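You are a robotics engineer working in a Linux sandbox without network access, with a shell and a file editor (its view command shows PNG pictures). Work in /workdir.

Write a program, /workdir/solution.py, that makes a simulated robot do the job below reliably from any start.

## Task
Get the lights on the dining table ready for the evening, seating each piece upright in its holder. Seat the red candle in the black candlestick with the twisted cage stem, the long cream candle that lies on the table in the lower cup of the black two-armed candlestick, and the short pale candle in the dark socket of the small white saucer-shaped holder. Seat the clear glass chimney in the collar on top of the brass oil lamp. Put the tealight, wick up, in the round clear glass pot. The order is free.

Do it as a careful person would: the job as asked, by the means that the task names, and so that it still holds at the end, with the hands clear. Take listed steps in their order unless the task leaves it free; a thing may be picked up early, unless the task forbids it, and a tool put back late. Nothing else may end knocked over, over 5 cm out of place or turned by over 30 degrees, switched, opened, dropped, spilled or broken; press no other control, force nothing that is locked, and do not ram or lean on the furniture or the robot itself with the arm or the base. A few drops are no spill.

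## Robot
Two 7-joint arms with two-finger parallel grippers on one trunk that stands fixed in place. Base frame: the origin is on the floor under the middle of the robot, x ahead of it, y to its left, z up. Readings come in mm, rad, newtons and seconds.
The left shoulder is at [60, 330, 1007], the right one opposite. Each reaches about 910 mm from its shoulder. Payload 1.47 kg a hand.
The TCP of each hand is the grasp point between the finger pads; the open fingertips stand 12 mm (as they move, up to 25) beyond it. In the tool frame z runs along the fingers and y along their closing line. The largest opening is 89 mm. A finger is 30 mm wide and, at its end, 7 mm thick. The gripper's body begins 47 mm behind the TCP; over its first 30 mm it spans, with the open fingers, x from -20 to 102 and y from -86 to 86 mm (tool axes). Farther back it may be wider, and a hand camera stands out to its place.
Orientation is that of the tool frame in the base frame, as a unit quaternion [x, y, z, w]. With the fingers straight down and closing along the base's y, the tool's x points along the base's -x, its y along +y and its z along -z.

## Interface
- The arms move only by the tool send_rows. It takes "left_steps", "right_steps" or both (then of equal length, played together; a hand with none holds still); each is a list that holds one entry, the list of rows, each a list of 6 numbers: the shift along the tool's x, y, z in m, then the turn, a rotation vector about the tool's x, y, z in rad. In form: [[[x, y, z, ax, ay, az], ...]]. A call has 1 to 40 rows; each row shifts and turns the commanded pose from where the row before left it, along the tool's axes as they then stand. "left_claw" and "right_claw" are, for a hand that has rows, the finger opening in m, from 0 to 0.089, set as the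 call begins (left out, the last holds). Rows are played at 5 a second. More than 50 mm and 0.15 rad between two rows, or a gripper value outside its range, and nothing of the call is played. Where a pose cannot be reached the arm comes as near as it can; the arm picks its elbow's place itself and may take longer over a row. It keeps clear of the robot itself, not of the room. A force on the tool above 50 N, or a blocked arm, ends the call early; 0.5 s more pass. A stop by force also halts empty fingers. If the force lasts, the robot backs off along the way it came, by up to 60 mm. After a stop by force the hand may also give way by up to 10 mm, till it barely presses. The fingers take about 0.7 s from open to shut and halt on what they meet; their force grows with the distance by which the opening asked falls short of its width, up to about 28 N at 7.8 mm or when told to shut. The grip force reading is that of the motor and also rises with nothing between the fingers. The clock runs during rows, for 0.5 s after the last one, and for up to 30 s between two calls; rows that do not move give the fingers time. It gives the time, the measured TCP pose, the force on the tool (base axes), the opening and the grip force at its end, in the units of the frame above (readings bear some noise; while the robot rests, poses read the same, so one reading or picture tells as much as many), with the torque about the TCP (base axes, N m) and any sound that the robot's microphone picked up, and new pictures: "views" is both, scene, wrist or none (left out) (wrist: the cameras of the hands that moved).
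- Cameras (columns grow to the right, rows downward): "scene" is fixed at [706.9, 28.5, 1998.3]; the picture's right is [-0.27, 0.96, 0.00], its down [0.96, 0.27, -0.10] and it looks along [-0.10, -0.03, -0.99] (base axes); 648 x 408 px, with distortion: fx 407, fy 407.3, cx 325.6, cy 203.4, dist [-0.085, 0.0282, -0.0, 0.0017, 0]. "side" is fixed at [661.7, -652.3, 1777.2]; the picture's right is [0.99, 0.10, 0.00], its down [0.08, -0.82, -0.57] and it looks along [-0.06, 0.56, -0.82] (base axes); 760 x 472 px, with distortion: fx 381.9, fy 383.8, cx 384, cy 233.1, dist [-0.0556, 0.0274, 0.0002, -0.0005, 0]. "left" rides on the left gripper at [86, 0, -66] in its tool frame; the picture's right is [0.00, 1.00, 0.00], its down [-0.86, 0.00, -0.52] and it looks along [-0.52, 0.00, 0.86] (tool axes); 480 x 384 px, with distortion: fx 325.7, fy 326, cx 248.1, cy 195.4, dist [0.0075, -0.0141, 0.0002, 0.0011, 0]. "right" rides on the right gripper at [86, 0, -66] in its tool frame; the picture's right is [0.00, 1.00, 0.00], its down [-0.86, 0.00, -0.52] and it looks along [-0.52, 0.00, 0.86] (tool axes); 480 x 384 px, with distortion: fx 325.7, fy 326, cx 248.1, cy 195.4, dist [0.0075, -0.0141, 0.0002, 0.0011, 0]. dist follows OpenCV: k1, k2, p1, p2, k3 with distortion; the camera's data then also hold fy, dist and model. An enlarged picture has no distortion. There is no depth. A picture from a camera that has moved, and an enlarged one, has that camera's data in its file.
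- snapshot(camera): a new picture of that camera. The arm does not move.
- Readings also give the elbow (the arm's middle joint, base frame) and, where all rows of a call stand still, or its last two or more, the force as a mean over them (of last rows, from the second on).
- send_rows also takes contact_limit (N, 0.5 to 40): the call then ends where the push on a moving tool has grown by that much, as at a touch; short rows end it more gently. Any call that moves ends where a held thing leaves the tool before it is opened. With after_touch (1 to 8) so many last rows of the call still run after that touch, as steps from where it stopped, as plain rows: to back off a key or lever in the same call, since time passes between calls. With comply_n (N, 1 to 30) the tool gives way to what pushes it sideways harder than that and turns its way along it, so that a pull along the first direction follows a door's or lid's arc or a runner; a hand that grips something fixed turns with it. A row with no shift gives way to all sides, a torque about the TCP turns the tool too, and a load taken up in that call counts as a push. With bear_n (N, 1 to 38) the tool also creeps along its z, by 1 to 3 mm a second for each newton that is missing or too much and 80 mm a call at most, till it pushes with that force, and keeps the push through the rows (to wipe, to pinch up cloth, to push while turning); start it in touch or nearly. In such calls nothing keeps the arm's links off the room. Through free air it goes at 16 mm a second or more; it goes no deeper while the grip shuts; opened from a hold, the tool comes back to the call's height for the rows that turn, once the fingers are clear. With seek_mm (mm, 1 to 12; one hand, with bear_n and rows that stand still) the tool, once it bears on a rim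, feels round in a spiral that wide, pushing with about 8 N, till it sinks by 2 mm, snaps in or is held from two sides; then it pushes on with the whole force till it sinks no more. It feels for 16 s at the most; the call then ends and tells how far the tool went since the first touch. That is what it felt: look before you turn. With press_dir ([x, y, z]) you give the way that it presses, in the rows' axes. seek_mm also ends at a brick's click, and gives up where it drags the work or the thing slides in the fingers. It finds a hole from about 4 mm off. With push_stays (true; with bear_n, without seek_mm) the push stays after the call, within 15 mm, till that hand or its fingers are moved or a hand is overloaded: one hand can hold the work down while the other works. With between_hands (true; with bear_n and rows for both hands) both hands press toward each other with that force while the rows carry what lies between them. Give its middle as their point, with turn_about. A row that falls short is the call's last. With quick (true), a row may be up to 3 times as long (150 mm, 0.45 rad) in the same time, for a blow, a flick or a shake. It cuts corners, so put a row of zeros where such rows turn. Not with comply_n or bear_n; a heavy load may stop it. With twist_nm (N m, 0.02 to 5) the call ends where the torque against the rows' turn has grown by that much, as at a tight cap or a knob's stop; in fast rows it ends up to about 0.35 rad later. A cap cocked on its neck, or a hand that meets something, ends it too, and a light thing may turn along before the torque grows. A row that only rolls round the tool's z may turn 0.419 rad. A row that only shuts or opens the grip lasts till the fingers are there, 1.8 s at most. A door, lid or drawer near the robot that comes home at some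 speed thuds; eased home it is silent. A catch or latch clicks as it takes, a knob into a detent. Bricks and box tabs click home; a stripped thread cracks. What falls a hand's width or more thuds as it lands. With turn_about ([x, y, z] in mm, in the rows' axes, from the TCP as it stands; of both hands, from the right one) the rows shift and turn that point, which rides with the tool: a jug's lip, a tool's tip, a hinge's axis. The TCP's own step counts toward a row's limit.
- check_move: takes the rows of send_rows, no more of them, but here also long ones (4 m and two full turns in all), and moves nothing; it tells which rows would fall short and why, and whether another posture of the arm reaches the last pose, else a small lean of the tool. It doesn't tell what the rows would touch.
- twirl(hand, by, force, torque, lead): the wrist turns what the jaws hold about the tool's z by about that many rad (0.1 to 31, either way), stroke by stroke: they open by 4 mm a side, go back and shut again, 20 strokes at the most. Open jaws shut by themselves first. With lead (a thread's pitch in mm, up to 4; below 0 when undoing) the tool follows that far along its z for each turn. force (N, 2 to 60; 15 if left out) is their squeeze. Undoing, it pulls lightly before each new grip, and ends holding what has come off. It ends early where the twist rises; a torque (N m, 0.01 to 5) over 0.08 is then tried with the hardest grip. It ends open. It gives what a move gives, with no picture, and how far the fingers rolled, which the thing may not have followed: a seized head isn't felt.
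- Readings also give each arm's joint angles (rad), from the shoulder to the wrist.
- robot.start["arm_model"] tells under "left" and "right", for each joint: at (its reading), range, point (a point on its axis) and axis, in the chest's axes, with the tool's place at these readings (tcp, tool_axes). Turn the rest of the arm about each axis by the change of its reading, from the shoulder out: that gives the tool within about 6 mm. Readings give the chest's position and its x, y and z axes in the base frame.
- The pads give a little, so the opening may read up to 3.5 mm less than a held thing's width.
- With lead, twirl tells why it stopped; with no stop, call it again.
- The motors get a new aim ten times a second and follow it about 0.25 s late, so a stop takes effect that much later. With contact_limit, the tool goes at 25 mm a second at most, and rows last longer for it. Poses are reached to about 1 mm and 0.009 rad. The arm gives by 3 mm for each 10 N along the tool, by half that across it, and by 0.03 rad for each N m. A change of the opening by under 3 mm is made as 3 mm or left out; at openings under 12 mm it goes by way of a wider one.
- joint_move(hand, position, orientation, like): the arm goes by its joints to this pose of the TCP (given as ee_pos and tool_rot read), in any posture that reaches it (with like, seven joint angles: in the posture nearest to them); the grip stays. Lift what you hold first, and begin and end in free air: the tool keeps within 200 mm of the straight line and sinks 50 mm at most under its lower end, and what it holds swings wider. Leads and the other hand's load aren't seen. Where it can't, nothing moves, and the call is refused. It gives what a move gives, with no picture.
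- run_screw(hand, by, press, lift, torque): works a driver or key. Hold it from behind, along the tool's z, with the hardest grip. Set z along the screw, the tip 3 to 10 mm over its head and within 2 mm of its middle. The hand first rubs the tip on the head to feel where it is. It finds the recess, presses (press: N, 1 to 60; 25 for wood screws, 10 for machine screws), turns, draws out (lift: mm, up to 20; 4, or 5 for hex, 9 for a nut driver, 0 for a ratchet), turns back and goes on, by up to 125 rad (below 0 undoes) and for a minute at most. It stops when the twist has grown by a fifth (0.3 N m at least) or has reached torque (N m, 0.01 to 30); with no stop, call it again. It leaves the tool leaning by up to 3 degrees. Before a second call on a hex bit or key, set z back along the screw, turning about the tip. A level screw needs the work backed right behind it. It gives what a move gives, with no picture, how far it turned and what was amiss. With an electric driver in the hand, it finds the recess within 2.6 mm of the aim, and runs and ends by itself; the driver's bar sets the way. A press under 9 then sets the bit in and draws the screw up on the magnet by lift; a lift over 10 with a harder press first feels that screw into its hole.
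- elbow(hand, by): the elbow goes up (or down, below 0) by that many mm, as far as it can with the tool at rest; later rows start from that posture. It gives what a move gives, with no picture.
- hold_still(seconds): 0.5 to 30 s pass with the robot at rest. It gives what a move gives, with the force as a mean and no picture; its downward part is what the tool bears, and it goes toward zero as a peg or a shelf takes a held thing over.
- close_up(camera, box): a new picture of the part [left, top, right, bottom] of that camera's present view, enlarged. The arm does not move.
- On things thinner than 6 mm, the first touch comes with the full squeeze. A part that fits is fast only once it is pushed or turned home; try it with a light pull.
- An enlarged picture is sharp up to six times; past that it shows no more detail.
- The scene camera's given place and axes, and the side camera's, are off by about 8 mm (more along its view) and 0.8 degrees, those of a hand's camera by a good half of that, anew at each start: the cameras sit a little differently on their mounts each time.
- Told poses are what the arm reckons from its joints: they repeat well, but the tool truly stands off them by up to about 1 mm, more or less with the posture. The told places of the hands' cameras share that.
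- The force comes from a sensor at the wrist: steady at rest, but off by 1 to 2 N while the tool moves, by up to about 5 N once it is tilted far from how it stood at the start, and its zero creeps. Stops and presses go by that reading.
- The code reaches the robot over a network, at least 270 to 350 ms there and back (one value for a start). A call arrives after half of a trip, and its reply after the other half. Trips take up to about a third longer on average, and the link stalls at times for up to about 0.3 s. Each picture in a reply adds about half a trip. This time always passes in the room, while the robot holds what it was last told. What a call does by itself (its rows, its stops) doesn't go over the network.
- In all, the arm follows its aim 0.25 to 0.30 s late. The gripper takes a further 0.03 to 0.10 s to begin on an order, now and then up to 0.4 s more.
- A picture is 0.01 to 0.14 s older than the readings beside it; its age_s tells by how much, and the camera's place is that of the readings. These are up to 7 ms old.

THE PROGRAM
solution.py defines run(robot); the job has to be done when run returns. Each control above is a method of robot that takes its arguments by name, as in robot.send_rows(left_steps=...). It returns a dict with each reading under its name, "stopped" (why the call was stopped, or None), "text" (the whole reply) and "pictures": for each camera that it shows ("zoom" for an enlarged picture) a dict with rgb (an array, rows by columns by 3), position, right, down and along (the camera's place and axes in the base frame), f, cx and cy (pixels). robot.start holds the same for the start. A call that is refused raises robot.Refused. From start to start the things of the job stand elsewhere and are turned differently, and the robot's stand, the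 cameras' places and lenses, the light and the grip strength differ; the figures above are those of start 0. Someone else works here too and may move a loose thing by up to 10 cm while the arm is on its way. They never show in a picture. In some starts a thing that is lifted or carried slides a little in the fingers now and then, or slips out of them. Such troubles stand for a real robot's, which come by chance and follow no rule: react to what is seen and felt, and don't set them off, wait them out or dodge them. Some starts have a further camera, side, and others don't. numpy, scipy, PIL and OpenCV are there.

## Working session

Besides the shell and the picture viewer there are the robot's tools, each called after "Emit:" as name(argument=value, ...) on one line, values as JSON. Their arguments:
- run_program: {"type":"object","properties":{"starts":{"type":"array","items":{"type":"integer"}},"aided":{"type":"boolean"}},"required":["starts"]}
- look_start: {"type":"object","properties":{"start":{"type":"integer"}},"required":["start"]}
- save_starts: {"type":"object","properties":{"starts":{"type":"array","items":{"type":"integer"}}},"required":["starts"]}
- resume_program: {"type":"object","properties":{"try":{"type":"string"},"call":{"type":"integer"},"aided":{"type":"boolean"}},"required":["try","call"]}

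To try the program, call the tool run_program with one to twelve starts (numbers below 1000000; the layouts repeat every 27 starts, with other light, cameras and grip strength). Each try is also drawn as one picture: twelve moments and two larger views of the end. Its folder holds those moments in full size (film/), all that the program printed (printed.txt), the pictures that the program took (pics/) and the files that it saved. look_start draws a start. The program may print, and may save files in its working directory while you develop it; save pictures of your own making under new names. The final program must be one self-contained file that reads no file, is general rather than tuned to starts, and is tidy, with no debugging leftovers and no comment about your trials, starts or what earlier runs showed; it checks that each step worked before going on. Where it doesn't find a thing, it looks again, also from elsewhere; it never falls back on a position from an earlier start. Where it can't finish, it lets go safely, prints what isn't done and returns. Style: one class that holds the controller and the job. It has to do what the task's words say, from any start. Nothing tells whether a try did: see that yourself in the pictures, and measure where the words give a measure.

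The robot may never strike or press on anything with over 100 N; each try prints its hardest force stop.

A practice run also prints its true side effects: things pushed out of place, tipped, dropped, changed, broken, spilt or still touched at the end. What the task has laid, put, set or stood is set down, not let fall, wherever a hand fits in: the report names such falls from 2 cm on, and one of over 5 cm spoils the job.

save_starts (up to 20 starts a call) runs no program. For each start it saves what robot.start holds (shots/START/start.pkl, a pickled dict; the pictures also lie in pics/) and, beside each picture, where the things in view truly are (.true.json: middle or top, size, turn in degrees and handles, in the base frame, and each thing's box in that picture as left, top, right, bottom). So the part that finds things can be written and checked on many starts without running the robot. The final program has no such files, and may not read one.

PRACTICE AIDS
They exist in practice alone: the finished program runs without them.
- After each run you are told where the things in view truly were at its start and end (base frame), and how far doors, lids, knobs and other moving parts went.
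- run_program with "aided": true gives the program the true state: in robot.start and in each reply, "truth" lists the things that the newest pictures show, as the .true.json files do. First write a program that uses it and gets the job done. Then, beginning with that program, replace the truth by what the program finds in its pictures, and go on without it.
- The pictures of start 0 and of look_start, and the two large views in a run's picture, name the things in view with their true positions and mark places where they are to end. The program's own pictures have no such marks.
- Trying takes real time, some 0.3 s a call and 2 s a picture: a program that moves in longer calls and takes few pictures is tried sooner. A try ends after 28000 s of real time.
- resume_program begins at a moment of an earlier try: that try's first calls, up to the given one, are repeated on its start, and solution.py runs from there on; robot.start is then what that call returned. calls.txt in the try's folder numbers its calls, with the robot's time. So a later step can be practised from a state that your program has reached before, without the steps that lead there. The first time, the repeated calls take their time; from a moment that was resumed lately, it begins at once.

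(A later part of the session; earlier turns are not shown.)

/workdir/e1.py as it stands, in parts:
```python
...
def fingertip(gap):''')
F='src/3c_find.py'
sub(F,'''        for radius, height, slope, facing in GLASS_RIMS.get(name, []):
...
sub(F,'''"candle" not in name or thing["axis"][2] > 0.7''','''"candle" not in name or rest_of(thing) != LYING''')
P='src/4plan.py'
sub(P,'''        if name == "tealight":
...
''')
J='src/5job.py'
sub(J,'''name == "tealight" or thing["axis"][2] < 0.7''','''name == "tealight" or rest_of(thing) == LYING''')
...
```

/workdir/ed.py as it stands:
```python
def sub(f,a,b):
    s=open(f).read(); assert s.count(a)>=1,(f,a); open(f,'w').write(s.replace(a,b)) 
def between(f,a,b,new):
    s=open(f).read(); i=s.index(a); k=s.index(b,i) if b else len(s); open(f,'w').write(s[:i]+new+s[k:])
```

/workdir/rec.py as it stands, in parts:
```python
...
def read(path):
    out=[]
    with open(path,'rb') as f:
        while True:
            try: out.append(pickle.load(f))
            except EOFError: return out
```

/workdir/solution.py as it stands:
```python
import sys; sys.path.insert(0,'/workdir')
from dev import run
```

```bash
cd /workdir && cat src/3b_cal.py; cat rec.py build.py
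```

```text
    # ---------------------------------------------------------------- calibration

    def finger_misfit(self, views):
        """The camera mount that the open fingers' outline suggests, and its misfit in pixels as a function."""
        side, lines = self.gap(views[0]["camera"]) / 2, []
        for s in (1, -1):
            lines += [((-14.9, s * side, 8), (-14.9, s * side, -8), (-1, 0, 0), 14),
                      ((-11, s * side, 12.1), (11, s * side, 12.1), (0, 0, 1), 14),
                      ((15.9, s * (side + 2), 11.6), (15.9, s * (side + 4.5), 11.6), (0, 0, 1), 4),
                      ((15.9, s * (side + 6.75), 9), (15.9, s * (side + 6.75), 0), (0, s, 0), 10)]
        points = np.vstack([np.linspace(a, b, count) for a, b, _, count in lines])
        along = np.vstack([np.tile(unit(np.subtract(b, a)), (count, 1)) for a, b, _, count in lines])
        outward = np.vstack([np.tile(out, (count, 1)) for _, _, out, count in lines])
        across = unit(np.cross(along, points - LENS))
        across *= np.sign((across * outward).sum(1, keepdims=True))
        lens, mount = dict(views[0], told=(LENS, LENS_AXES)), np.zeros(6)
        for reach in (30, 14, 6, 2):
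            pixels = self.project(self.corrected(lens, mount), points)
            normals = unit(self.project(self.corrected(lens, mount), points + across) - pixels)
            seen = [self.nearest_edges(view, pixels, normals, np.full(len(points), DARK), reach) for view in views]
            found, strength = map(np.array, zip(*seen))

            def misfit(mount, found=found, normals=normals, clear=strength > 0.6):
                return ((self.project(self.corrected(lens, mount), points) - found) * normals).sum(2)[clear]

            mount = least_squares(lambda m: np.r_[misfit(m), m / MOUNT_SPREAD * 0.7], mount, x_scale=MOUNT_SPREAD,
                                  loss="soft_l1" if reach > 10 else "cauchy", f_scale=max(0.3, reach / 10)).x
        return mount, misfit

    def grain(self, view, points):
        """The table's fine grain at these points, and where it is bare wood."""
        pixels = self.project(view, points)
        shade = self.sample(view["log"][..., :2].mean(2), pixels)
        fine = cv2.GaussianBlur(shade, (0, 0), 1.0) - cv2.GaussianBlur(shade, (0, 0), 4)
        seen = self.sample(1.0 - view["hidden"].astype(np.float32), pixels) > 0.99
        hue = self.sample(view["log"][..., 1] - view["log"][..., 0], pixels)
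        wood = np.abs(cv2.GaussianBlur(hue, (0, 0), 1.5) - np.median(hue[seen])) < 0.15
        return fine, cv2.erode((seen & wood).astype(np.uint8), np.ones((7, 7)))

    def match_grain(self, views, pairs, reach):
        """Patches of the table that pairs of views both show: the two views, the two rays and a weight."""
        step, half = 1.25, 14
        points = self.table_points((500, -620), (1000, 620), step)
        grains = [self.grain(view, points) for view in views]
        span, matches = half + reach, []
        for i, j in pairs:
            (fine, wood), (other, other_wood) = grains[i], grains[j]
            shared = cv2.blur((wood & other_wood).astype(np.float32), (2 * half + 1,) * 2) > 0.97
            for a, b in np.argwhere(shared[span:-span:20, span:-span:20]) * 20 + span:
                likeness = cv2.matchTemplate(other[a - span:a + span + 1, b - span:b + span + 1],
                                             fine[a - half:a + half + 1, b - half:b + half + 1], cv2.TM_CCOEFF_NORMED)
                row, column = np.unravel_index(likeness.argmax(), likeness.shape)
                if likeness.max() < 0.7 or min(row, column) < 1 or max(row, column) >= 2 * reach:
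                    continue
                s = likeness[row - 1:row + 2, column - 1:column + 2].astype(float)
                cross = (s[2, 2] + s[0, 0] - s[0, 2] - s[2, 0]) / 4
                bend = -np.array([[s[2, 1] + s[0, 1] - 2 * s[1, 1], cross], [cross, s[1, 2] + s[1, 0] - 2 * s[1, 1]]])
                if np.linalg.eigvalsh(bend)[0] < 0.006:
                    continue
                slope = np.array([s[2, 1] - s[0, 1], s[1, 2] - s[1, 0]]) / 2
                offset = step * (np.array([row, column]) - reach + np.linalg.solve(bend, slope))
                matches.append((i, j, (points[a, b] - views[i]["at"]) @ views[i]["axes"],
                                (points[a, b] + [*offset, 0] - views[j]["at"]) @ views[j]["axes"],
                                np.linalg.cholesky(bend / (1.03 - s[1, 1])).T / step))
        return [np.array(column) for column in zip(*matches)]

    def grain_misfit(self, views, matches, mounts, table):
        """How far matched rays miss each other on the table, and its slopes by each view's mount and the height."""
        first, second, rays, other_rays, weights = matches
        placed = [self.corrected(view, mount) for view, mount in zip(views, mounts)]
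        at, axes = (np.array([view[key] for view in placed]) for key in ("at", "axes"))
        error, slopes = np.zeros((len(first), 2)), np.zeros((len(first), 2, mounts.size + 1))
        for sign, index, local in ((1, first, rays), (-1, second, other_rays)):
            ray = np.einsum("nij,nj->ni", axes[index], local)
            stretch = (table - at[index, 2:]) / ray[:, 2:]
            error += sign * (at[index] + stretch * ray)[:, :2]
            slant = ray[:, :2] / ray[:, 2:]
            by_shift = axes[index, :2] - slant[..., None] * axes[index, 2:]
            by_mount = np.concatenate([by_shift, np.cross((stretch * local)[:, None], by_shift)], 2)
            for k in range(6):
                slopes[np.arange(len(first)), :, 6 * index + k] = sign * by_mount[..., k]
            slopes[..., -1] += sign * slant
        return np.einsum("nij,nj->ni", weights, error).ravel(), (weights @ slopes).reshape(2 * len(first), -1)

    def calibrate(self, views):
        """Find the cameras' true mounts and the table's height from the fingers and the table's grain.

        The unknowns are the three mounts, each view's own small error and the table's height.
        """
        cameras = (*HANDS, "scene")
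        owner = np.array([cameras.index(view["camera"]) for view in views])
        near, far = np.flatnonzero(owner < 2), np.flatnonzero(owner == 2)
        mounts, fingers = zip(*(self.finger_misfit([view for view in views if view["camera"] == hand])
                                for hand in HANDS))
        spread = np.r_[MOUNT_SPREAD, MOUNT_SPREAD, 2.5 * MOUNT_SPREAD, np.tile(POSE_SPREAD, len(views)), 10]
        x = np.r_[np.concatenate(mounts), np.zeros(len(spread) - 12)]
        to_views = np.kron(np.hstack([np.eye(3)[owner], np.diag(owner < 2)]), np.eye(6))
        to_views = np.block([[to_views, 0 * to_views[:, :1]], [np.eye(len(x))[-1]]])
        table = self.table
        for near_reach, far_reach in ((7, 32), (3, 8), (3, 3)):
            parts = [self.match_grain(placed, pairs, reach)
                     for placed in [[self.corrected(*pair) for pair in zip(views, (to_views @ x)[:-1].reshape(-1, 6))]]
                     for pairs, reach in (([(i, j) for i in near for j in near if i < j], near_reach),
                                          ([(i, j) for i in near for j in far], far_reach))]
            if not parts[0]:
                break
            matches = [np.concatenate(column) for column in zip(*filter(None, parts))]
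            for loose in np.geomspace(far_reach / 2, 0.4, 12):
                error, slopes = self.grain_misfit(views, matches, (to_views @ x)[:-1].reshape(-1, 6), table + x[-1])
                slopes = slopes @ to_views * spread
                for k, misfit in enumerate(fingers):
                    part = slice(6 * k, 6 * k + 6)
                    rows = np.zeros((len(misfit(x[part])), len(x)))
                    rows[:, part] = np.column_stack([misfit(x[part] + step) - misfit(x[part])
                                                     for step in np.diag(MOUNT_SPREAD * 1e-3)]) / 1e-3
                    error, slopes = np.r_[error, misfit(x[part])], np.vstack([slopes, rows])
                weight = 10 / (1 + (error / loose) ** 2)
                x = x - spread * np.linalg.solve(slopes.T * weight @ slopes + np.eye(len(x)),
                                                 slopes.T * weight @ error + x / spread)
            self.table = table + x[-1]
        self.mounts = dict(zip(cameras, x[:18].reshape(3, 6)))
        self.debug = x[18:-1].reshape(-1, 6), len(matches[0]), np.median(np.abs(error))
        return [self.corrected(*pair) for pair in zip(views, (to_views @ x)[:-1].reshape(-1, 6))]

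    def find_table_edge(self, views):
        """The x of the table's near edge: where the floor's red gives way to wood."""
        points = self.table_points((400, -400), (700, 400), 2)
        hues = []
        for view in views:
            pixels = self.project(view, points)
            seen = self.sample(1 - view["hidden"].astype(np.float32), pixels) > 0.99
            hue = self.sample(view["log"][..., 1] - view["log"][..., 0], pixels)
            hues.append(((hue[4:] - hue[:-4]).clip(-0.2, 0.2) * seen[4:] * seen[:-4]).sum(1))
        return points[np.sum(hues, 0).argmax() + 2, 0, 0]
import pickle
class Rec:
    """Wraps the robot and logs all calls."""
    def __init__(s,r): s._r=r; s.start=r.start; s.Refused=r.Refused; s._f=open('log.pkl','wb'); pickle.dump(('start',{},r.start),s._f); s._f.flush(); s.n=0
    def __getattr__(s,n):
        def f(**kw):
            try: rep=getattr(s._r,n)(**kw)
            except s._r.Refused as e:
                pickle.dump((n,kw,str(e)),s._f); s._f.flush(); s.n+=1; raise
            s.n+=1; pickle.dump((n,kw,rep),s._f); s._f.flush(); return rep
        return f
def read(path):
    out=[]
    with open(path,'rb') as f:
        while True:
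            try: out.append(pickle.load(f))
            except EOFError: return out
import glob
open('/workdir/core.py','w').write(''.join(open(f).read() for f in sorted(glob.glob('/workdir/src/*.py'))))
```

```bash
cd /workdir && cat > build.py <<'EOF'
import glob
text=''.join(open(f).read() for f in sorted(glob.glob('/workdir/src/*.py')))
open('/workdir/core.py','w').write(text)
open('/workdir/final.py','w').write(''.join(l for l in text.splitlines(True) if 'self.debug' not in l))
EOF
python3 - <<'EOF'
from ed import *
s=open('src/4plan.py').read()
if not s.startswith('\n'): open('src/4plan.py','w').write('\n'+s)
s=open('src/3d_survey.py').read()
print(repr(s[:80])); print(repr(open('src/3c_find.py').read()[-60:])); print(repr(open('src/5job.py').read()[:60]),repr(open('src/5job.py').read()[-60:]))
EOF
python3 build.py; awk 'length>120{print FILENAME": "FNR}' final.py; python3 -m pyflakes final.py 2>&1 | head; python3 -m pycodestyle --max-line-length=120 final.py 2>&1 | head; grep -n -B2 "# -------" final.py | grep -v "^--" | cut -c1-100; cp final.py solution.py; echo Dev > mode.txt; wc -l solution.py
```

```text
'    def camera_pose(self, at, aim, down):\n        """The tool pose that puts the'
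'ck_forward(name, thing, [self.photograph("scene", ends)]))\n\n'
'    # ------------------------------------------------------' 're seated.")\n\n\ndef run(robot):\n    TableLights(robot).run()\n'
python3.13: No module named pyflakes
python3.13: No module named pycodestyle
142-        self.lenses = {camera: self.make_view(camera, robot.start["pictures"][camera]) for camer
143-
144:    # ---------------------------------------------------------------- kinematics
202-        return self.state[hand + "_finger_gap"]
203-
204:    # ---------------------------------------------------------------- clearance
382-        return None
383-
384:    # ---------------------------------------------------------------- moving
476-            self.travel(hand, goal)
477-
478:    # ---------------------------------------------------------------- pictures
574-        return np.stack([x, y, np.full(x.shape, self.table)], -1)
575-
576:    # ---------------------------------------------------------------- calibration
707-            hues.append(((hue[4:] - hue[:-4]).clip(-0.2, 0.2) * seen[4:] * seen[:-4]).sum(1))
708-        return points[np.sum(hues, 0).argmax() + 2, 0, 0]
709:    # ---------------------------------------------------------------- outlines
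886-                                   for view, shift in zip(views, x[count:].reshape(-1, 3))]
887-
888:    # ---------------------------------------------------------------- finding things
1200-        return True
1201-
1202:    # ---------------------------------------------------------------- planning
1401-        return joints[cost.argmin()]
1402-
1403:    # ---------------------------------------------------------------- the job
1629 solution.py
```

```bash
cd /workdir && echo >> src/3b_cal.py && python3 - <<'EOF'
s=open('src/3d_survey.py').read()
open('src/3d_survey.py','w').write('    # ---------------------------------------------------------------- looking\n\n'+s)
EOF
python3 build.py && cp final.py solution.py && python3 -c "import solution"
```

```text
(no output)
```

Emit:
run_program(starts=[100,101,102,103,104,105,106,107,108,109,110,111])

```text
start 100: the program ran to its end; ended at 442 s after 224 calls; force stops 0; side effects: none; picture: runs/023_start100/film.png
truly, at the start (base frame, mm): spare candle middle [580.0, -20.0, 770.0], turned -180.0 degrees; twisted candlestick socket top [860.0, 300.0, 995.0], turned -180.0 degrees; spare candle middle [660.0, -100.0, 770.0], turned -180.0 degrees; twin candlestick low socket top [834.0, 118.0, 1006.0], turned 180.0 degrees; candle middle [590.0, 345.0, 770.0], turned -180.0 degrees; chamberstick socket top [710.0, 240.0, 772.0], turned 120.0 degrees; lamp chimney middle [657.0, 104.0, 845.0], turned -143.0 degrees; lamp gallery top [740.0, 0.0, 900.0], turned 180.0 degrees; tealight middle [618.0, -451.0, 767.0], turned 27.0 degrees; glass pot top [820.0, -251.0, 768.0], turned 98.0 degrees
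truly, at the end (base frame, mm): spare candle middle [861.0, 300.0, 1095.0], turned 72.0 degrees; twisted candlestick socket top [860.0, 300.0, 995.0], turned -180.0 degrees; spare candle middle [834.0, 117.0, 1106.0], turned 58.0 degrees; twin candlestick low socket top [834.0, 118.0, 1006.0], turned 180.0 degrees; candle middle [710.0, 239.0, 837.0], turned 35.0 degrees; chamberstick socket top [710.0, 240.0, 772.0], turned 120.0 degrees; lamp chimney middle [739.0, 0.0, 985.0], turned -118.0 degrees; lamp gallery top [740.0, 0.0, 900.0], turned 180.0 degrees; tealight middle [829.0, -251.0, 775.0], turned 46.0 degrees; glass pot top [820.0, -251.0, 768.0], turned 98.0 degrees
truly, parts that move: lamp wick wheel turns from 0 (shut) to 90 (open) degrees: 0 at the start, 0 to 0 on the way, 0 at the end
All five pieces are seated.

start 101: the program ran to its end; ended at 670 s after 336 calls; force stops 0; side effects: none; picture: runs/023_start101/film.png
truly, at the start (base frame, mm): spare candle middle [630.0, -70.0, 770.0], turned -180.0 degrees; twisted candlestick socket top [910.0, 250.0, 995.0], turned -180.0 degrees; spare candle middle [710.0, -150.0, 770.0], turned -180.0 degrees; twin candlestick low socket top [884.0, 68.0, 1006.0], turned 180.0 degrees; candle middle [640.0, 295.0, 770.0], turned -180.0 degrees; chamberstick socket top [760.0, 190.0, 772.0], turned 120.0 degrees; lamp chimney middle [680.0, 86.0, 845.0], turned 70.0 degrees; lamp gallery top [790.0, -50.0, 900.0], turned 180.0 degrees; tealight middle [686.0, -377.0, 767.0], turned -5.0 degrees; glass pot top [863.0, -372.0, 768.0], turned 105.0 degrees
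truly, at the end (base frame, mm): spare candle middle [909.0, 251.0, 1095.0], turned 77.0 degrees; twisted candlestick socket top [910.0, 250.0, 995.0], turned 180.0 degrees; spare candle middle [884.0, 67.0, 1106.0], turned 69.0 degrees; twin candlestick low socket top [884.0, 68.0, 1006.0], turned 180.0 degrees; candle middle [760.0, 189.0, 837.0], turned 148.0 degrees; chamberstick socket top [760.0, 190.0, 772.0], turned 120.0 degrees; lamp chimney middle [791.0, -50.0, 985.0], turned 67.0 degrees; lamp gallery top [790.0, -50.0, 900.0], turned 180.0 degrees; tealight middle [871.0, -373.0, 775.0], turned -14.0 degrees; glass pot top [862.0, -373.0, 768.0], turned 106.0 degrees
truly, parts that move: lamp wick wheel turns from 0 (shut) to 90 (open) degrees: 0 at the start, 0 to 0 on the way, 0 at the end
Setback: the fingers did not get the short candle
Setback: the short candle slipped out of the fingers
All five pieces are seated.

start 102: the program ran to its end; ended at 408 s after 214 calls; force stops 0; side effects: none; picture: runs/023_start102/film.png
truly, at the start (base frame, mm): spare candle middle [580.0, -70.0, 770.0], turned -180.0 degrees; twisted candlestick socket top [860.0, 250.0, 995.0], turned -180.0 degrees; spare candle middle [660.0, -150.0, 770.0], turned -180.0 degrees; twin candlestick low socket top [834.0, 68.0, 1006.0], turned 180.0 degrees; candle middle [590.0, 295.0, 770.0], turned -180.0 degrees; chamberstick socket top [710.0, 190.0, 772.0], turned 120.0 degrees; lamp chimney middle [724.0, 69.0, 845.0], turned -33.0 degrees; lamp gallery top [740.0, -50.0, 900.0], turned 180.0 degrees; tealight middle [585.0, -456.0, 767.0], turned -55.0 degrees; glass pot top [844.0, -292.0, 768.0], turned 132.0 degrees
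truly, at the end (base frame, mm): spare candle middle [860.0, 249.0, 1095.0], turned 68.0 degrees; twisted candlestick socket top [860.0, 250.0, 995.0], turned 180.0 degrees; spare candle middle [833.0, 68.0, 1106.0], turned 49.0 degrees; twin candlestick low socket top [834.0, 68.0, 1006.0], turned 180.0 degrees; candle middle [710.0, 190.0, 837.0], turned 30.0 degrees; chamberstick socket top [710.0, 190.0, 772.0], turned 120.0 degrees; lamp chimney middle [741.0, -51.0, 985.0], turned -23.0 degrees; lamp gallery top [740.0, -50.0, 900.0], turned 180.0 degrees; tealight middle [851.0, -295.0, 775.0], turned 22.0 degrees; glass pot top [844.0, -291.0, 768.0], turned 132.0 degrees
truly, parts that move: lamp wick wheel turns from 0 (shut) to 90 (open) degrees: 0 at the start, 0 to 0 on the way, 0 at the end
All five pieces are seated.

start 103: the program ran to its end; ended at 440 s after 221 calls; force stops 0; side effects: none; picture: runs/023_start103/film.png
truly, at the start (base frame, mm): spare candle middle [630.0, 30.0, 770.0], turned 180.0 degrees; twisted candlestick socket top [910.0, 350.0, 995.0], turned 180.0 degrees; spare candle middle [710.0, -50.0, 770.0], turned 180.0 degrees; twin candlestick low socket top [884.0, 167.0, 1006.0], turned 180.0 degrees; candle middle [640.0, 395.0, 770.0], turned 180.0 degrees; chamberstick socket top [760.0, 290.0, 772.0], turned 120.0 degrees; lamp chimney middle [760.0, 168.0, 845.0], turned 170.0 degrees; lamp gallery top [790.0, 50.0, 900.0], turned 180.0 degrees; tealight middle [613.0, -307.0, 767.0], turned 140.0 degrees; glass pot top [911.0, -177.0, 768.0], turned 138.0 degrees
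truly, at the end (base frame, mm): spare candle middle [911.0, 349.0, 1095.0], turned 79.0 degrees; twisted candlestick socket top [910.0, 350.0, 995.0], turned 180.0 degrees; spare candle middle [884.0, 168.0, 1106.0], turned 55.0 degrees; twin candlestick low socket top [884.0, 167.0, 1006.0], turned 180.0 degrees; candle middle [758.0, 290.0, 837.0], turned 56.0 degrees; chamberstick socket top [760.0, 290.0, 772.0], turned 120.0 degrees; lamp chimney middle [791.0, 50.0, 985.0], turned -177.0 degrees; lamp gallery top [790.0, 50.0, 900.0], turned 180.0 degrees; tealight middle [919.0, -178.0, 775.0], turned 157.0 degrees; glass pot top [910.0, -177.0, 768.0], turned 138.0 degrees
truly, parts that move: lamp wick wheel turns from 0 (shut) to 90 (open) degrees: 0 at the start, 0 to 0 on the way, 0 at the end
All five pieces are seated.

start 104: the program ran to its end; ended at 471 s after 240 calls; force stops 0; side effects: none; picture: runs/023_start104/film.png
truly, at the start (base frame, mm): spare candle middle [580.0, -20.0, 770.0], turned 180.0 degrees; twisted candlestick socket top [860.0, 300.0, 995.0], turned 180.0 degrees; spare candle middle [660.0, -100.0, 770.0], turned 180.0 degrees; twin candlestick low socket top [834.0, 118.0, 1006.0], turned 180.0 degrees; candle middle [590.0, 345.0, 770.0], turned 180.0 degrees; chamberstick socket top [710.0, 240.0, 772.0], turned 120.0 degrees; lamp chimney middle [572.0, 207.0, 845.0], turned 22.0 degrees; lamp gallery top [740.0, 0.0, 900.0], turned 180.0 degrees; tealight middle [612.0, -210.0, 767.0], turned -23.0 degrees; glass pot top [831.0, -377.0, 768.0], turned 38.0 degrees
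truly, at the end (base frame, mm): spare candle middle [859.0, 299.0, 1095.0], turned 72.0 degrees; twisted candlestick socket top [860.0, 300.0, 995.0], turned 180.0 degrees; spare candle middle [834.0, 118.0, 1106.0], turned 64.0 degrees; twin candlestick low socket top [834.0, 118.0, 1006.0], turned 180.0 degrees; candle middle [711.0, 238.0, 837.0], turned 34.0 degrees; chamberstick socket top [710.0, 240.0, 772.0], turned 120.0 degrees; lamp chimney middle [739.0, 1.0, 985.0], turned 61.0 degrees; lamp gallery top [740.0, 0.0, 900.0], turned 180.0 degrees; tealight middle [840.0, -378.0, 775.0], turned -104.0 degrees; glass pot top [831.0, -378.0, 768.0], turned 38.0 degrees
truly, parts that move: lamp wick wheel turns from 0 (shut) to 90 (open) degrees: 0 at the start, 0 to 0 on the way, 0 at the end
All five pieces are seated.

start 105: the program ran to its end; ended at 428 s after 217 calls; force stops 0; side effects: none; picture: runs/023_start105/film.png
truly, at the start (base frame, mm): spare candle middle [580.0, 30.0, 770.0], turned 180.0 degrees; twisted candlestick socket top [860.0, 350.0, 995.0], turned 180.0 degrees; spare candle middle [660.0, -50.0, 770.0], turned 180.0 degrees; twin candlestick low socket top [834.0, 168.0, 1006.0], turned 180.0 degrees; candle middle [590.0, 395.0, 770.0], turned 180.0 degrees; chamberstick socket top [710.0, 290.0, 772.0], turned 120.0 degrees; lamp chimney middle [584.0, 245.0, 845.0], turned -102.0 degrees; lamp gallery top [740.0, 50.0, 900.0], turned 180.0 degrees; tealight middle [581.0, -232.0, 767.0], turned 88.0 degrees; glass pot top [861.0, -228.0, 768.0], turned -154.0 degrees
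truly, at the end (base frame, mm): spare candle middle [860.0, 349.0, 1095.0], turned 82.0 degrees; twisted candlestick socket top [860.0, 350.0, 995.0], turned 180.0 degrees; spare candle middle [834.0, 168.0, 1106.0], turned 62.0 degrees; twin candlestick low socket top [834.0, 168.0, 1006.0], turned 180.0 degrees; candle middle [710.0, 290.0, 837.0], turned 38.0 degrees; chamberstick socket top [710.0, 290.0, 772.0], turned 120.0 degrees; lamp chimney middle [741.0, 49.0, 985.0], turned -76.0 degrees; lamp gallery top [740.0, 50.0, 900.0], turned 180.0 degrees; tealight middle [870.0, -226.0, 775.0], turned 2.0 degrees; glass pot top [861.0, -227.0, 768.0], turned -154.0 degrees
truly, parts that move: lamp wick wheel turns from 0 (shut) to 90 (open) degrees: 0 at the start, 0 to 0 on the way, 0 at the end
All five pieces are seated.

start 106: the program ran to its end; ended at 466 s after 238 calls; force stops 0; side effects: none; picture: runs/023_start106/film.png
truly, at the start (base frame, mm): spare candle middle [630.0, 30.0, 770.0], turned 180.0 degrees; twisted candlestick socket top [910.0, 350.0, 995.0], turned 180.0 degrees; spare candle middle [710.0, -50.0, 770.0], turned 180.0 degrees; twin candlestick low socket top [884.0, 167.0, 1006.0], turned 180.0 degrees; candle middle [640.0, 395.0, 770.0], turned 180.0 degrees; chamberstick socket top [760.0, 290.0, 772.0], turned 120.0 degrees; lamp chimney middle [604.0, 190.0, 845.0], turned -67.0 degrees; lamp gallery top [790.0, 50.0, 900.0], turned 180.0 degrees; tealight middle [760.0, -100.0, 767.0], turned 137.0 degrees; glass pot top [910.0, -293.0, 768.0], turned -125.0 degrees
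truly, at the end (base frame, mm): spare candle middle [909.0, 350.0, 1095.0], turned 83.0 degrees; twisted candlestick socket top [910.0, 350.0, 995.0], turned 180.0 degrees; spare candle middle [884.0, 168.0, 1106.0], turned 66.0 degrees; twin candlestick low socket top [884.0, 167.0, 1006.0], turned 180.0 degrees; candle middle [760.0, 289.0, 837.0], turned 47.0 degrees; chamberstick socket top [760.0, 290.0, 772.0], turned 120.0 degrees; lamp chimney middle [791.0, 49.0, 985.0], turned -24.0 degrees; lamp gallery top [790.0, 50.0, 900.0], turned 180.0 degrees; tealight middle [915.0, -299.0, 775.0], turned 127.0 degrees; glass pot top [910.0, -293.0, 768.0], turned -125.0 degrees
truly, parts that move: lamp wick wheel turns from 0 (shut) to 90 (open) degrees: 0 at the start, 0 to 0 on the way, 0 at the end
All five pieces are seated.

start 107: the program ran to its end; ended at 433 s after 229 calls; force stops 0; side effects: none; picture: runs/023_start107/film.png
truly, at the start (base frame, mm): spare candle middle [580.0, -70.0, 770.0], turned -180.0 degrees; twisted candlestick socket top [860.0, 250.0, 995.0], turned -180.0 degrees; spare candle middle [660.0, -150.0, 770.0], turned -180.0 degrees; twin candlestick low socket top [834.0, 68.0, 1006.0], turned 180.0 degrees; candle middle [590.0, 295.0, 770.0], turned -180.0 degrees; chamberstick socket top [710.0, 190.0, 772.0], turned 120.0 degrees; lamp chimney middle [723.0, 68.0, 845.0], turned 28.0 degrees; lamp gallery top [740.0, -50.0, 900.0], turned 180.0 degrees; tealight middle [768.0, -398.0, 767.0], turned 80.0 degrees; glass pot top [658.0, -358.0, 768.0], turned 15.0 degrees
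truly, at the end (base frame, mm): spare candle middle [859.0, 250.0, 1095.0], turned 68.0 degrees; twisted candlestick socket top [860.0, 250.0, 995.0], turned -180.0 degrees; spare candle middle [833.0, 69.0, 1106.0], turned 55.0 degrees; twin candlestick low socket top [834.0, 68.0, 1006.0], turned 180.0 degrees; candle middle [710.0, 189.0, 837.0], turned 29.0 degrees; chamberstick socket top [710.0, 190.0, 772.0], turned 120.0 degrees; lamp chimney middle [742.0, -49.0, 985.0], turned 36.0 degrees; lamp gallery top [740.0, -50.0, 900.0], turned -180.0 degrees; tealight middle [662.0, -353.0, 775.0], turned 41.0 degrees; glass pot top [658.0, -358.0, 768.0], turned 15.0 degrees
truly, parts that move: lamp wick wheel turns from 0 (shut) to 90 (open) degrees: 0 at the start, 0 to 0 on the way, 0 at the end
All five pieces are seated.

start 108: the program ran to its end; ended at 433 s after 219 calls; force stops 0; side effects: none; picture: runs/023_start108/film.png
truly, at the start (base frame, mm): spare candle middle [580.0, -20.0, 770.0], turned 180.0 degrees; twisted candlestick socket top [860.0, 300.0, 995.0], turned 180.0 degrees; spare candle middle [660.0, -100.0, 770.0], turned 180.0 degrees; twin candlestick low socket top [834.0, 118.0, 1006.0], turned 180.0 degrees; candle middle [590.0, 345.0, 770.0], turned 180.0 degrees; chamberstick socket top [710.0, 240.0, 772.0], turned 120.0 degrees; lamp chimney middle [647.0, 130.0, 845.0], turned -56.0 degrees; lamp gallery top [740.0, 0.0, 900.0], turned 180.0 degrees; tealight middle [764.0, -450.0, 767.0], turned 3.0 degrees; glass pot top [862.0, -274.0, 768.0], turned 130.0 degrees
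truly, at the end (base frame, mm): spare candle middle [860.0, 301.0, 1095.0], turned 71.0 degrees; twisted candlestick socket top [860.0, 300.0, 995.0], turned 180.0 degrees; spare candle middle [833.0, 117.0, 1106.0], turned 59.0 degrees; twin candlestick low socket top [834.0, 118.0, 1006.0], turned 180.0 degrees; candle middle [710.0, 240.0, 837.0], turned 34.0 degrees; chamberstick socket top [710.0, 240.0, 772.0], turned 120.0 degrees; lamp chimney middle [739.0, 0.0, 985.0], turned -29.0 degrees; lamp gallery top [740.0, 0.0, 900.0], turned 180.0 degrees; tealight middle [870.0, -268.0, 775.0], turned 17.0 degrees; glass pot top [861.0, -274.0, 768.0], turned 130.0 degrees
truly, parts that move: lamp wick wheel turns from 0 (shut) to 90 (open) degrees: 0 at the start, 0 to 0 on the way, 0 at the end
All five pieces are seated.

start 109: the program ran to its end; ended at 443 s after 217 calls; force stops 0; side effects: none; picture: runs/023_start109/film.png
truly, at the start (base frame, mm): spare candle middle [580.0, 30.0, 770.0], turned -180.0 degrees; twisted candlestick socket top [860.0, 350.0, 995.0], turned -180.0 degrees; spare candle middle [660.0, -50.0, 770.0], turned -180.0 degrees; twin candlestick low socket top [834.0, 168.0, 1006.0], turned 180.0 degrees; candle middle [590.0, 395.0, 770.0], turned -180.0 degrees; chamberstick socket top [710.0, 290.0, 772.0], turned 120.0 degrees; lamp chimney middle [586.0, 191.0, 845.0], turned 98.0 degrees; lamp gallery top [740.0, 50.0, 900.0], turned 180.0 degrees; tealight middle [574.0, -297.0, 767.0], turned 124.0 degrees; glass pot top [871.0, -251.0, 768.0], turned 98.0 degrees
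truly, at the end (base frame, mm): spare candle middle [860.0, 351.0, 1095.0], turned 57.0 degrees; twisted candlestick socket top [860.0, 350.0, 995.0], turned -180.0 degrees; spare candle middle [834.0, 167.0, 1106.0], turned 72.0 degrees; twin candlestick low socket top [834.0, 168.0, 1006.0], turned -180.0 degrees; candle middle [710.0, 289.0, 837.0], turned 39.0 degrees; chamberstick socket top [710.0, 290.0, 772.0], turned 120.0 degrees; lamp chimney middle [740.0, 51.0, 985.0], turned 146.0 degrees; lamp gallery top [740.0, 50.0, 900.0], turned -180.0 degrees; tealight middle [879.0, -248.0, 775.0], turned 83.0 degrees; glass pot top [870.0, -251.0, 768.0], turned 97.0 degrees
truly, parts that move: lamp wick wheel turns from 0 (shut) to 90 (open) degrees: 0 at the start, 0 to 0 on the way, 0 at the end
All five pieces are seated.

start 110: the program ran to its end; ended at 425 s after 219 calls; force stops 0; side effects: none; picture: runs/023_start110/film.png
truly, at the start (base frame, mm): spare candle middle [580.0, -20.0, 770.0], turned 180.0 degrees; twisted candlestick socket top [860.0, 300.0, 995.0], turned 180.0 degrees; spare candle middle [660.0, -100.0, 770.0], turned 180.0 degrees; twin candlestick low socket top [834.0, 118.0, 1006.0], turned 180.0 degrees; candle middle [590.0, 345.0, 770.0], turned 180.0 degrees; chamberstick socket top [710.0, 240.0, 772.0], turned 120.0 degrees; lamp chimney middle [693.0, 115.0, 845.0], turned -134.0 degrees; lamp gallery top [740.0, 0.0, 900.0], turned 180.0 degrees; tealight middle [599.0, -286.0, 767.0], turned 178.0 degrees; glass pot top [801.0, -354.0, 768.0], turned 9.0 degrees
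truly, at the end (base frame, mm): spare candle middle [860.0, 299.0, 1095.0], turned 72.0 degrees; twisted candlestick socket top [860.0, 300.0, 995.0], turned 180.0 degrees; spare candle middle [834.0, 118.0, 1106.0], turned 59.0 degrees; twin candlestick low socket top [834.0, 118.0, 1006.0], turned 180.0 degrees; candle middle [710.0, 240.0, 837.0], turned 33.0 degrees; chamberstick socket top [710.0, 240.0, 772.0], turned 120.0 degrees; lamp chimney middle [739.0, 1.0, 985.0], turned -109.0 degrees; lamp gallery top [740.0, 0.0, 900.0], turned 180.0 degrees; tealight middle [809.0, -353.0, 775.0], turned 170.0 degrees; glass pot top [801.0, -353.0, 768.0], turned 10.0 degrees
truly, parts that move: lamp wick wheel turns from 0 (shut) to 90 (open) degrees: 0 at the start, 0 to 0 on the way, 0 at the end
All five pieces are seated.

start 111: the program ran to its end; ended at 432 s after 218 calls; force stops 0; side effects: none; picture: runs/023_start111/film.png
truly, at the start (base frame, mm): spare candle middle [630.0, 30.0, 770.0], turned 180.0 degrees; twisted candlestick socket top [910.0, 350.0, 995.0], turned 180.0 degrees; spare candle middle [710.0, -50.0, 770.0], turned 180.0 degrees; twin candlestick low socket top [884.0, 167.0, 1006.0], turned 180.0 degrees; candle middle [640.0, 395.0, 770.0], turned 180.0 degrees; chamberstick socket top [760.0, 290.0, 772.0], turned 120.0 degrees; lamp chimney middle [722.0, 174.0, 845.0], turned 99.0 degrees; lamp gallery top [790.0, 50.0, 900.0], turned 180.0 degrees; tealight middle [857.0, -319.0, 767.0], turned -141.0 degrees; glass pot top [860.0, -210.0, 768.0], turned 179.0 degrees
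truly, at the end (base frame, mm): spare candle middle [910.0, 350.0, 1095.0], turned 83.0 degrees; twisted candlestick socket top [910.0, 350.0, 995.0], turned 180.0 degrees; spare candle middle [884.0, 167.0, 1106.0], turned 63.0 degrees; twin candlestick low socket top [884.0, 167.0, 1006.0], turned 180.0 degrees; candle middle [760.0, 290.0, 837.0], turned 39.0 degrees; chamberstick socket top [760.0, 290.0, 772.0], turned 120.0 degrees; lamp chimney middle [790.0, 50.0, 985.0], turned 112.0 degrees; lamp gallery top [790.0, 50.0, 900.0], turned 180.0 degrees; tealight middle [875.0, -210.0, 775.0], turned -171.0 degrees; glass pot top [860.0, -210.0, 768.0], turned 179.0 degrees
truly, parts that move: lamp wick wheel turns from 0 (shut) to 90 (open) degrees: 0 at the start, 0 to 0 on the way, 0 at the end
All five pieces are seated.
```

View /workdir/runs/023_start101/film.png

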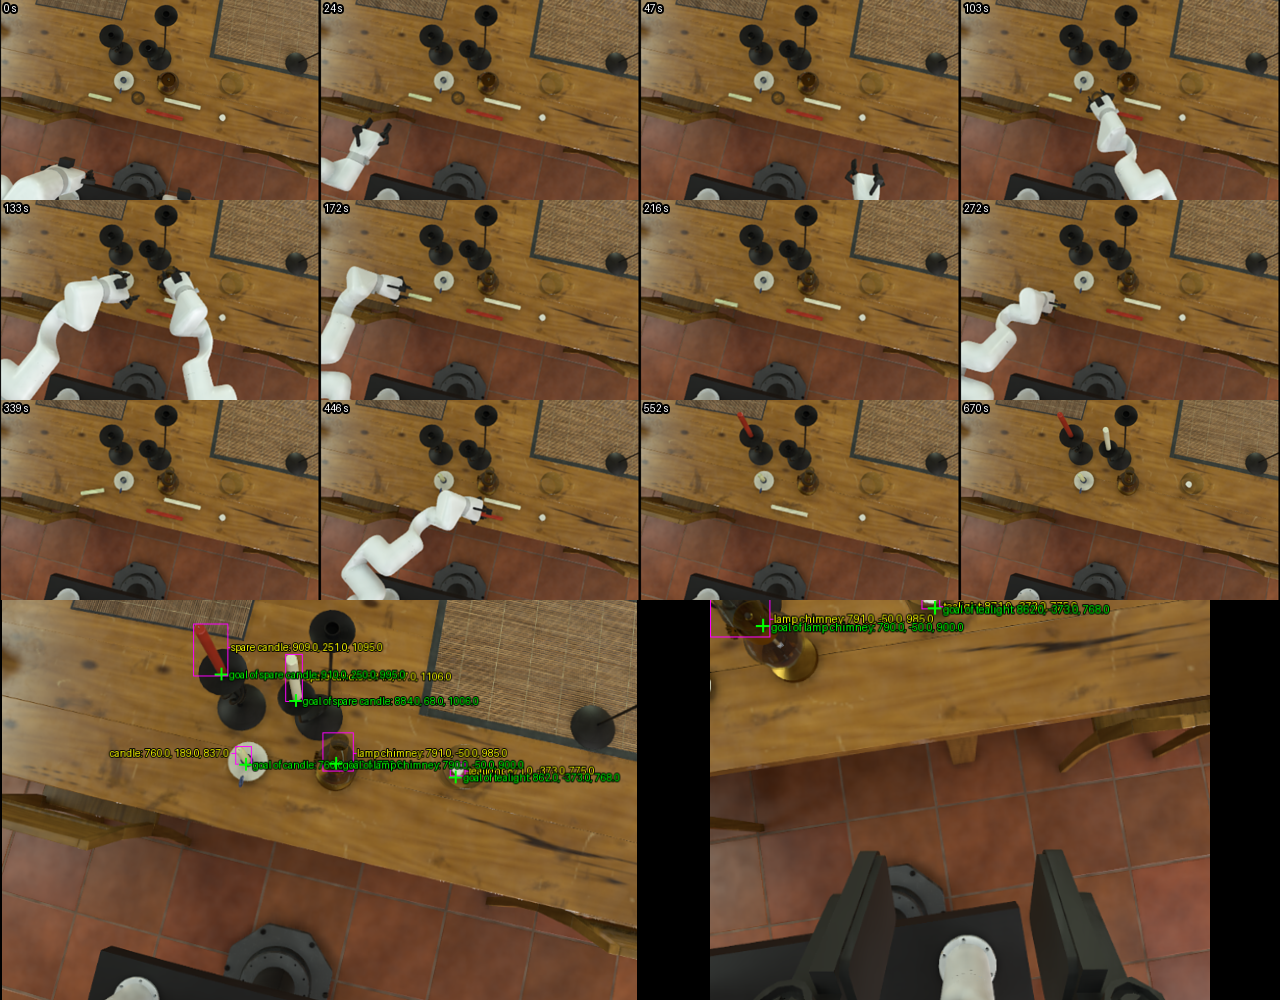

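```bash
cd /workdir; cp solution.py solution_v23.py; ls runs/023_start101 runs/023_start101/film; ls runs/023_start101/pics | wc -l; sed -n 60,175p runs/023_start101/calls.txt | cut -c1-110 | grep -v "close_up\|snapshot" | head -70
```

```text
runs/023_start101:
calls.txt
film
film.png
pics
printed.txt
solution.py

runs/023_start101/film:
00_0s.png
01_24s.png
02_47s.png
03_103s.png
04_133s.png
05_172s.png
06_216s.png
07_272s.png
08_339s.png
09_446s.png
10_552s.png
11_670s.png
282
61 139.0 s send_rows
62 140.1 s send_rows
65 143.9 s send_rows
66 149.0 s send_rows
67 150.1 s send_rows
68 151.8 s send_rows
69 155.3 s send_rows
72 159.5 s joint_move
73 162.1 s joint_move
76 166.2 s send_rows
77 172.0 s joint_move
81 177.3 s send_rows
83 180.6 s send_rows
84 183.1 s send_rows
85 185.0 s send_rows
86 186.9 s send_rows
87 191.0 s send_rows
88 194.1 s joint_move
89 196.8 s send_rows
90 200.8 s joint_move
92 204.0 s joint_move
94 206.7 s joint_move
96 210.1 s joint_move
98 213.6 s joint_move
100 216.3 s joint_move
101 218.9 s joint_move
102 220.9 s send_rows
103 223.6 s joint_move
105 227.0 s joint_move
107 229.6 s joint_move
109 232.9 s joint_move
111 236.4 s joint_move
113 239.4 s joint_move
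114 241.8 s joint_move
119 256.7 s send_rows
120 261.5 s joint_move
124 266.6 s send_rows
126 269.7 s send_rows
127 272.1 s send_rows
128 273.8 s send_rows
129 275.9 s send_rows
130 278.1 s joint_move
131 282.3 s send_rows
132 283.4 s send_rows
133 285.1 s send_rows
134 288.1 s send_rows
135 290.4 s joint_move
138 293.6 s send_rows
139 296.0 s joint_move
143 301.2 s send_rows
145 304.2 s send_rows
146 306.6 s send_rows
147 308.3 s send_rows
148 310.4 s send_rows
149 312.6 s joint_move
150 315.1 s joint_move
151 317.2 s send_rows
152 320.5 s joint_move
154 323.8 s joint_move
156 326.4 s joint_move
158 330.0 s joint_move
160 333.4 s joint_move
162 336.5 s joint_move
163 338.6 s joint_move
164 340.1 s send_rows
165 342.8 s joint_move
167 346.0 s joint_move
169 348.7 s joint_move
171 352.0 s joint_move
173 355.6 s joint_move
```

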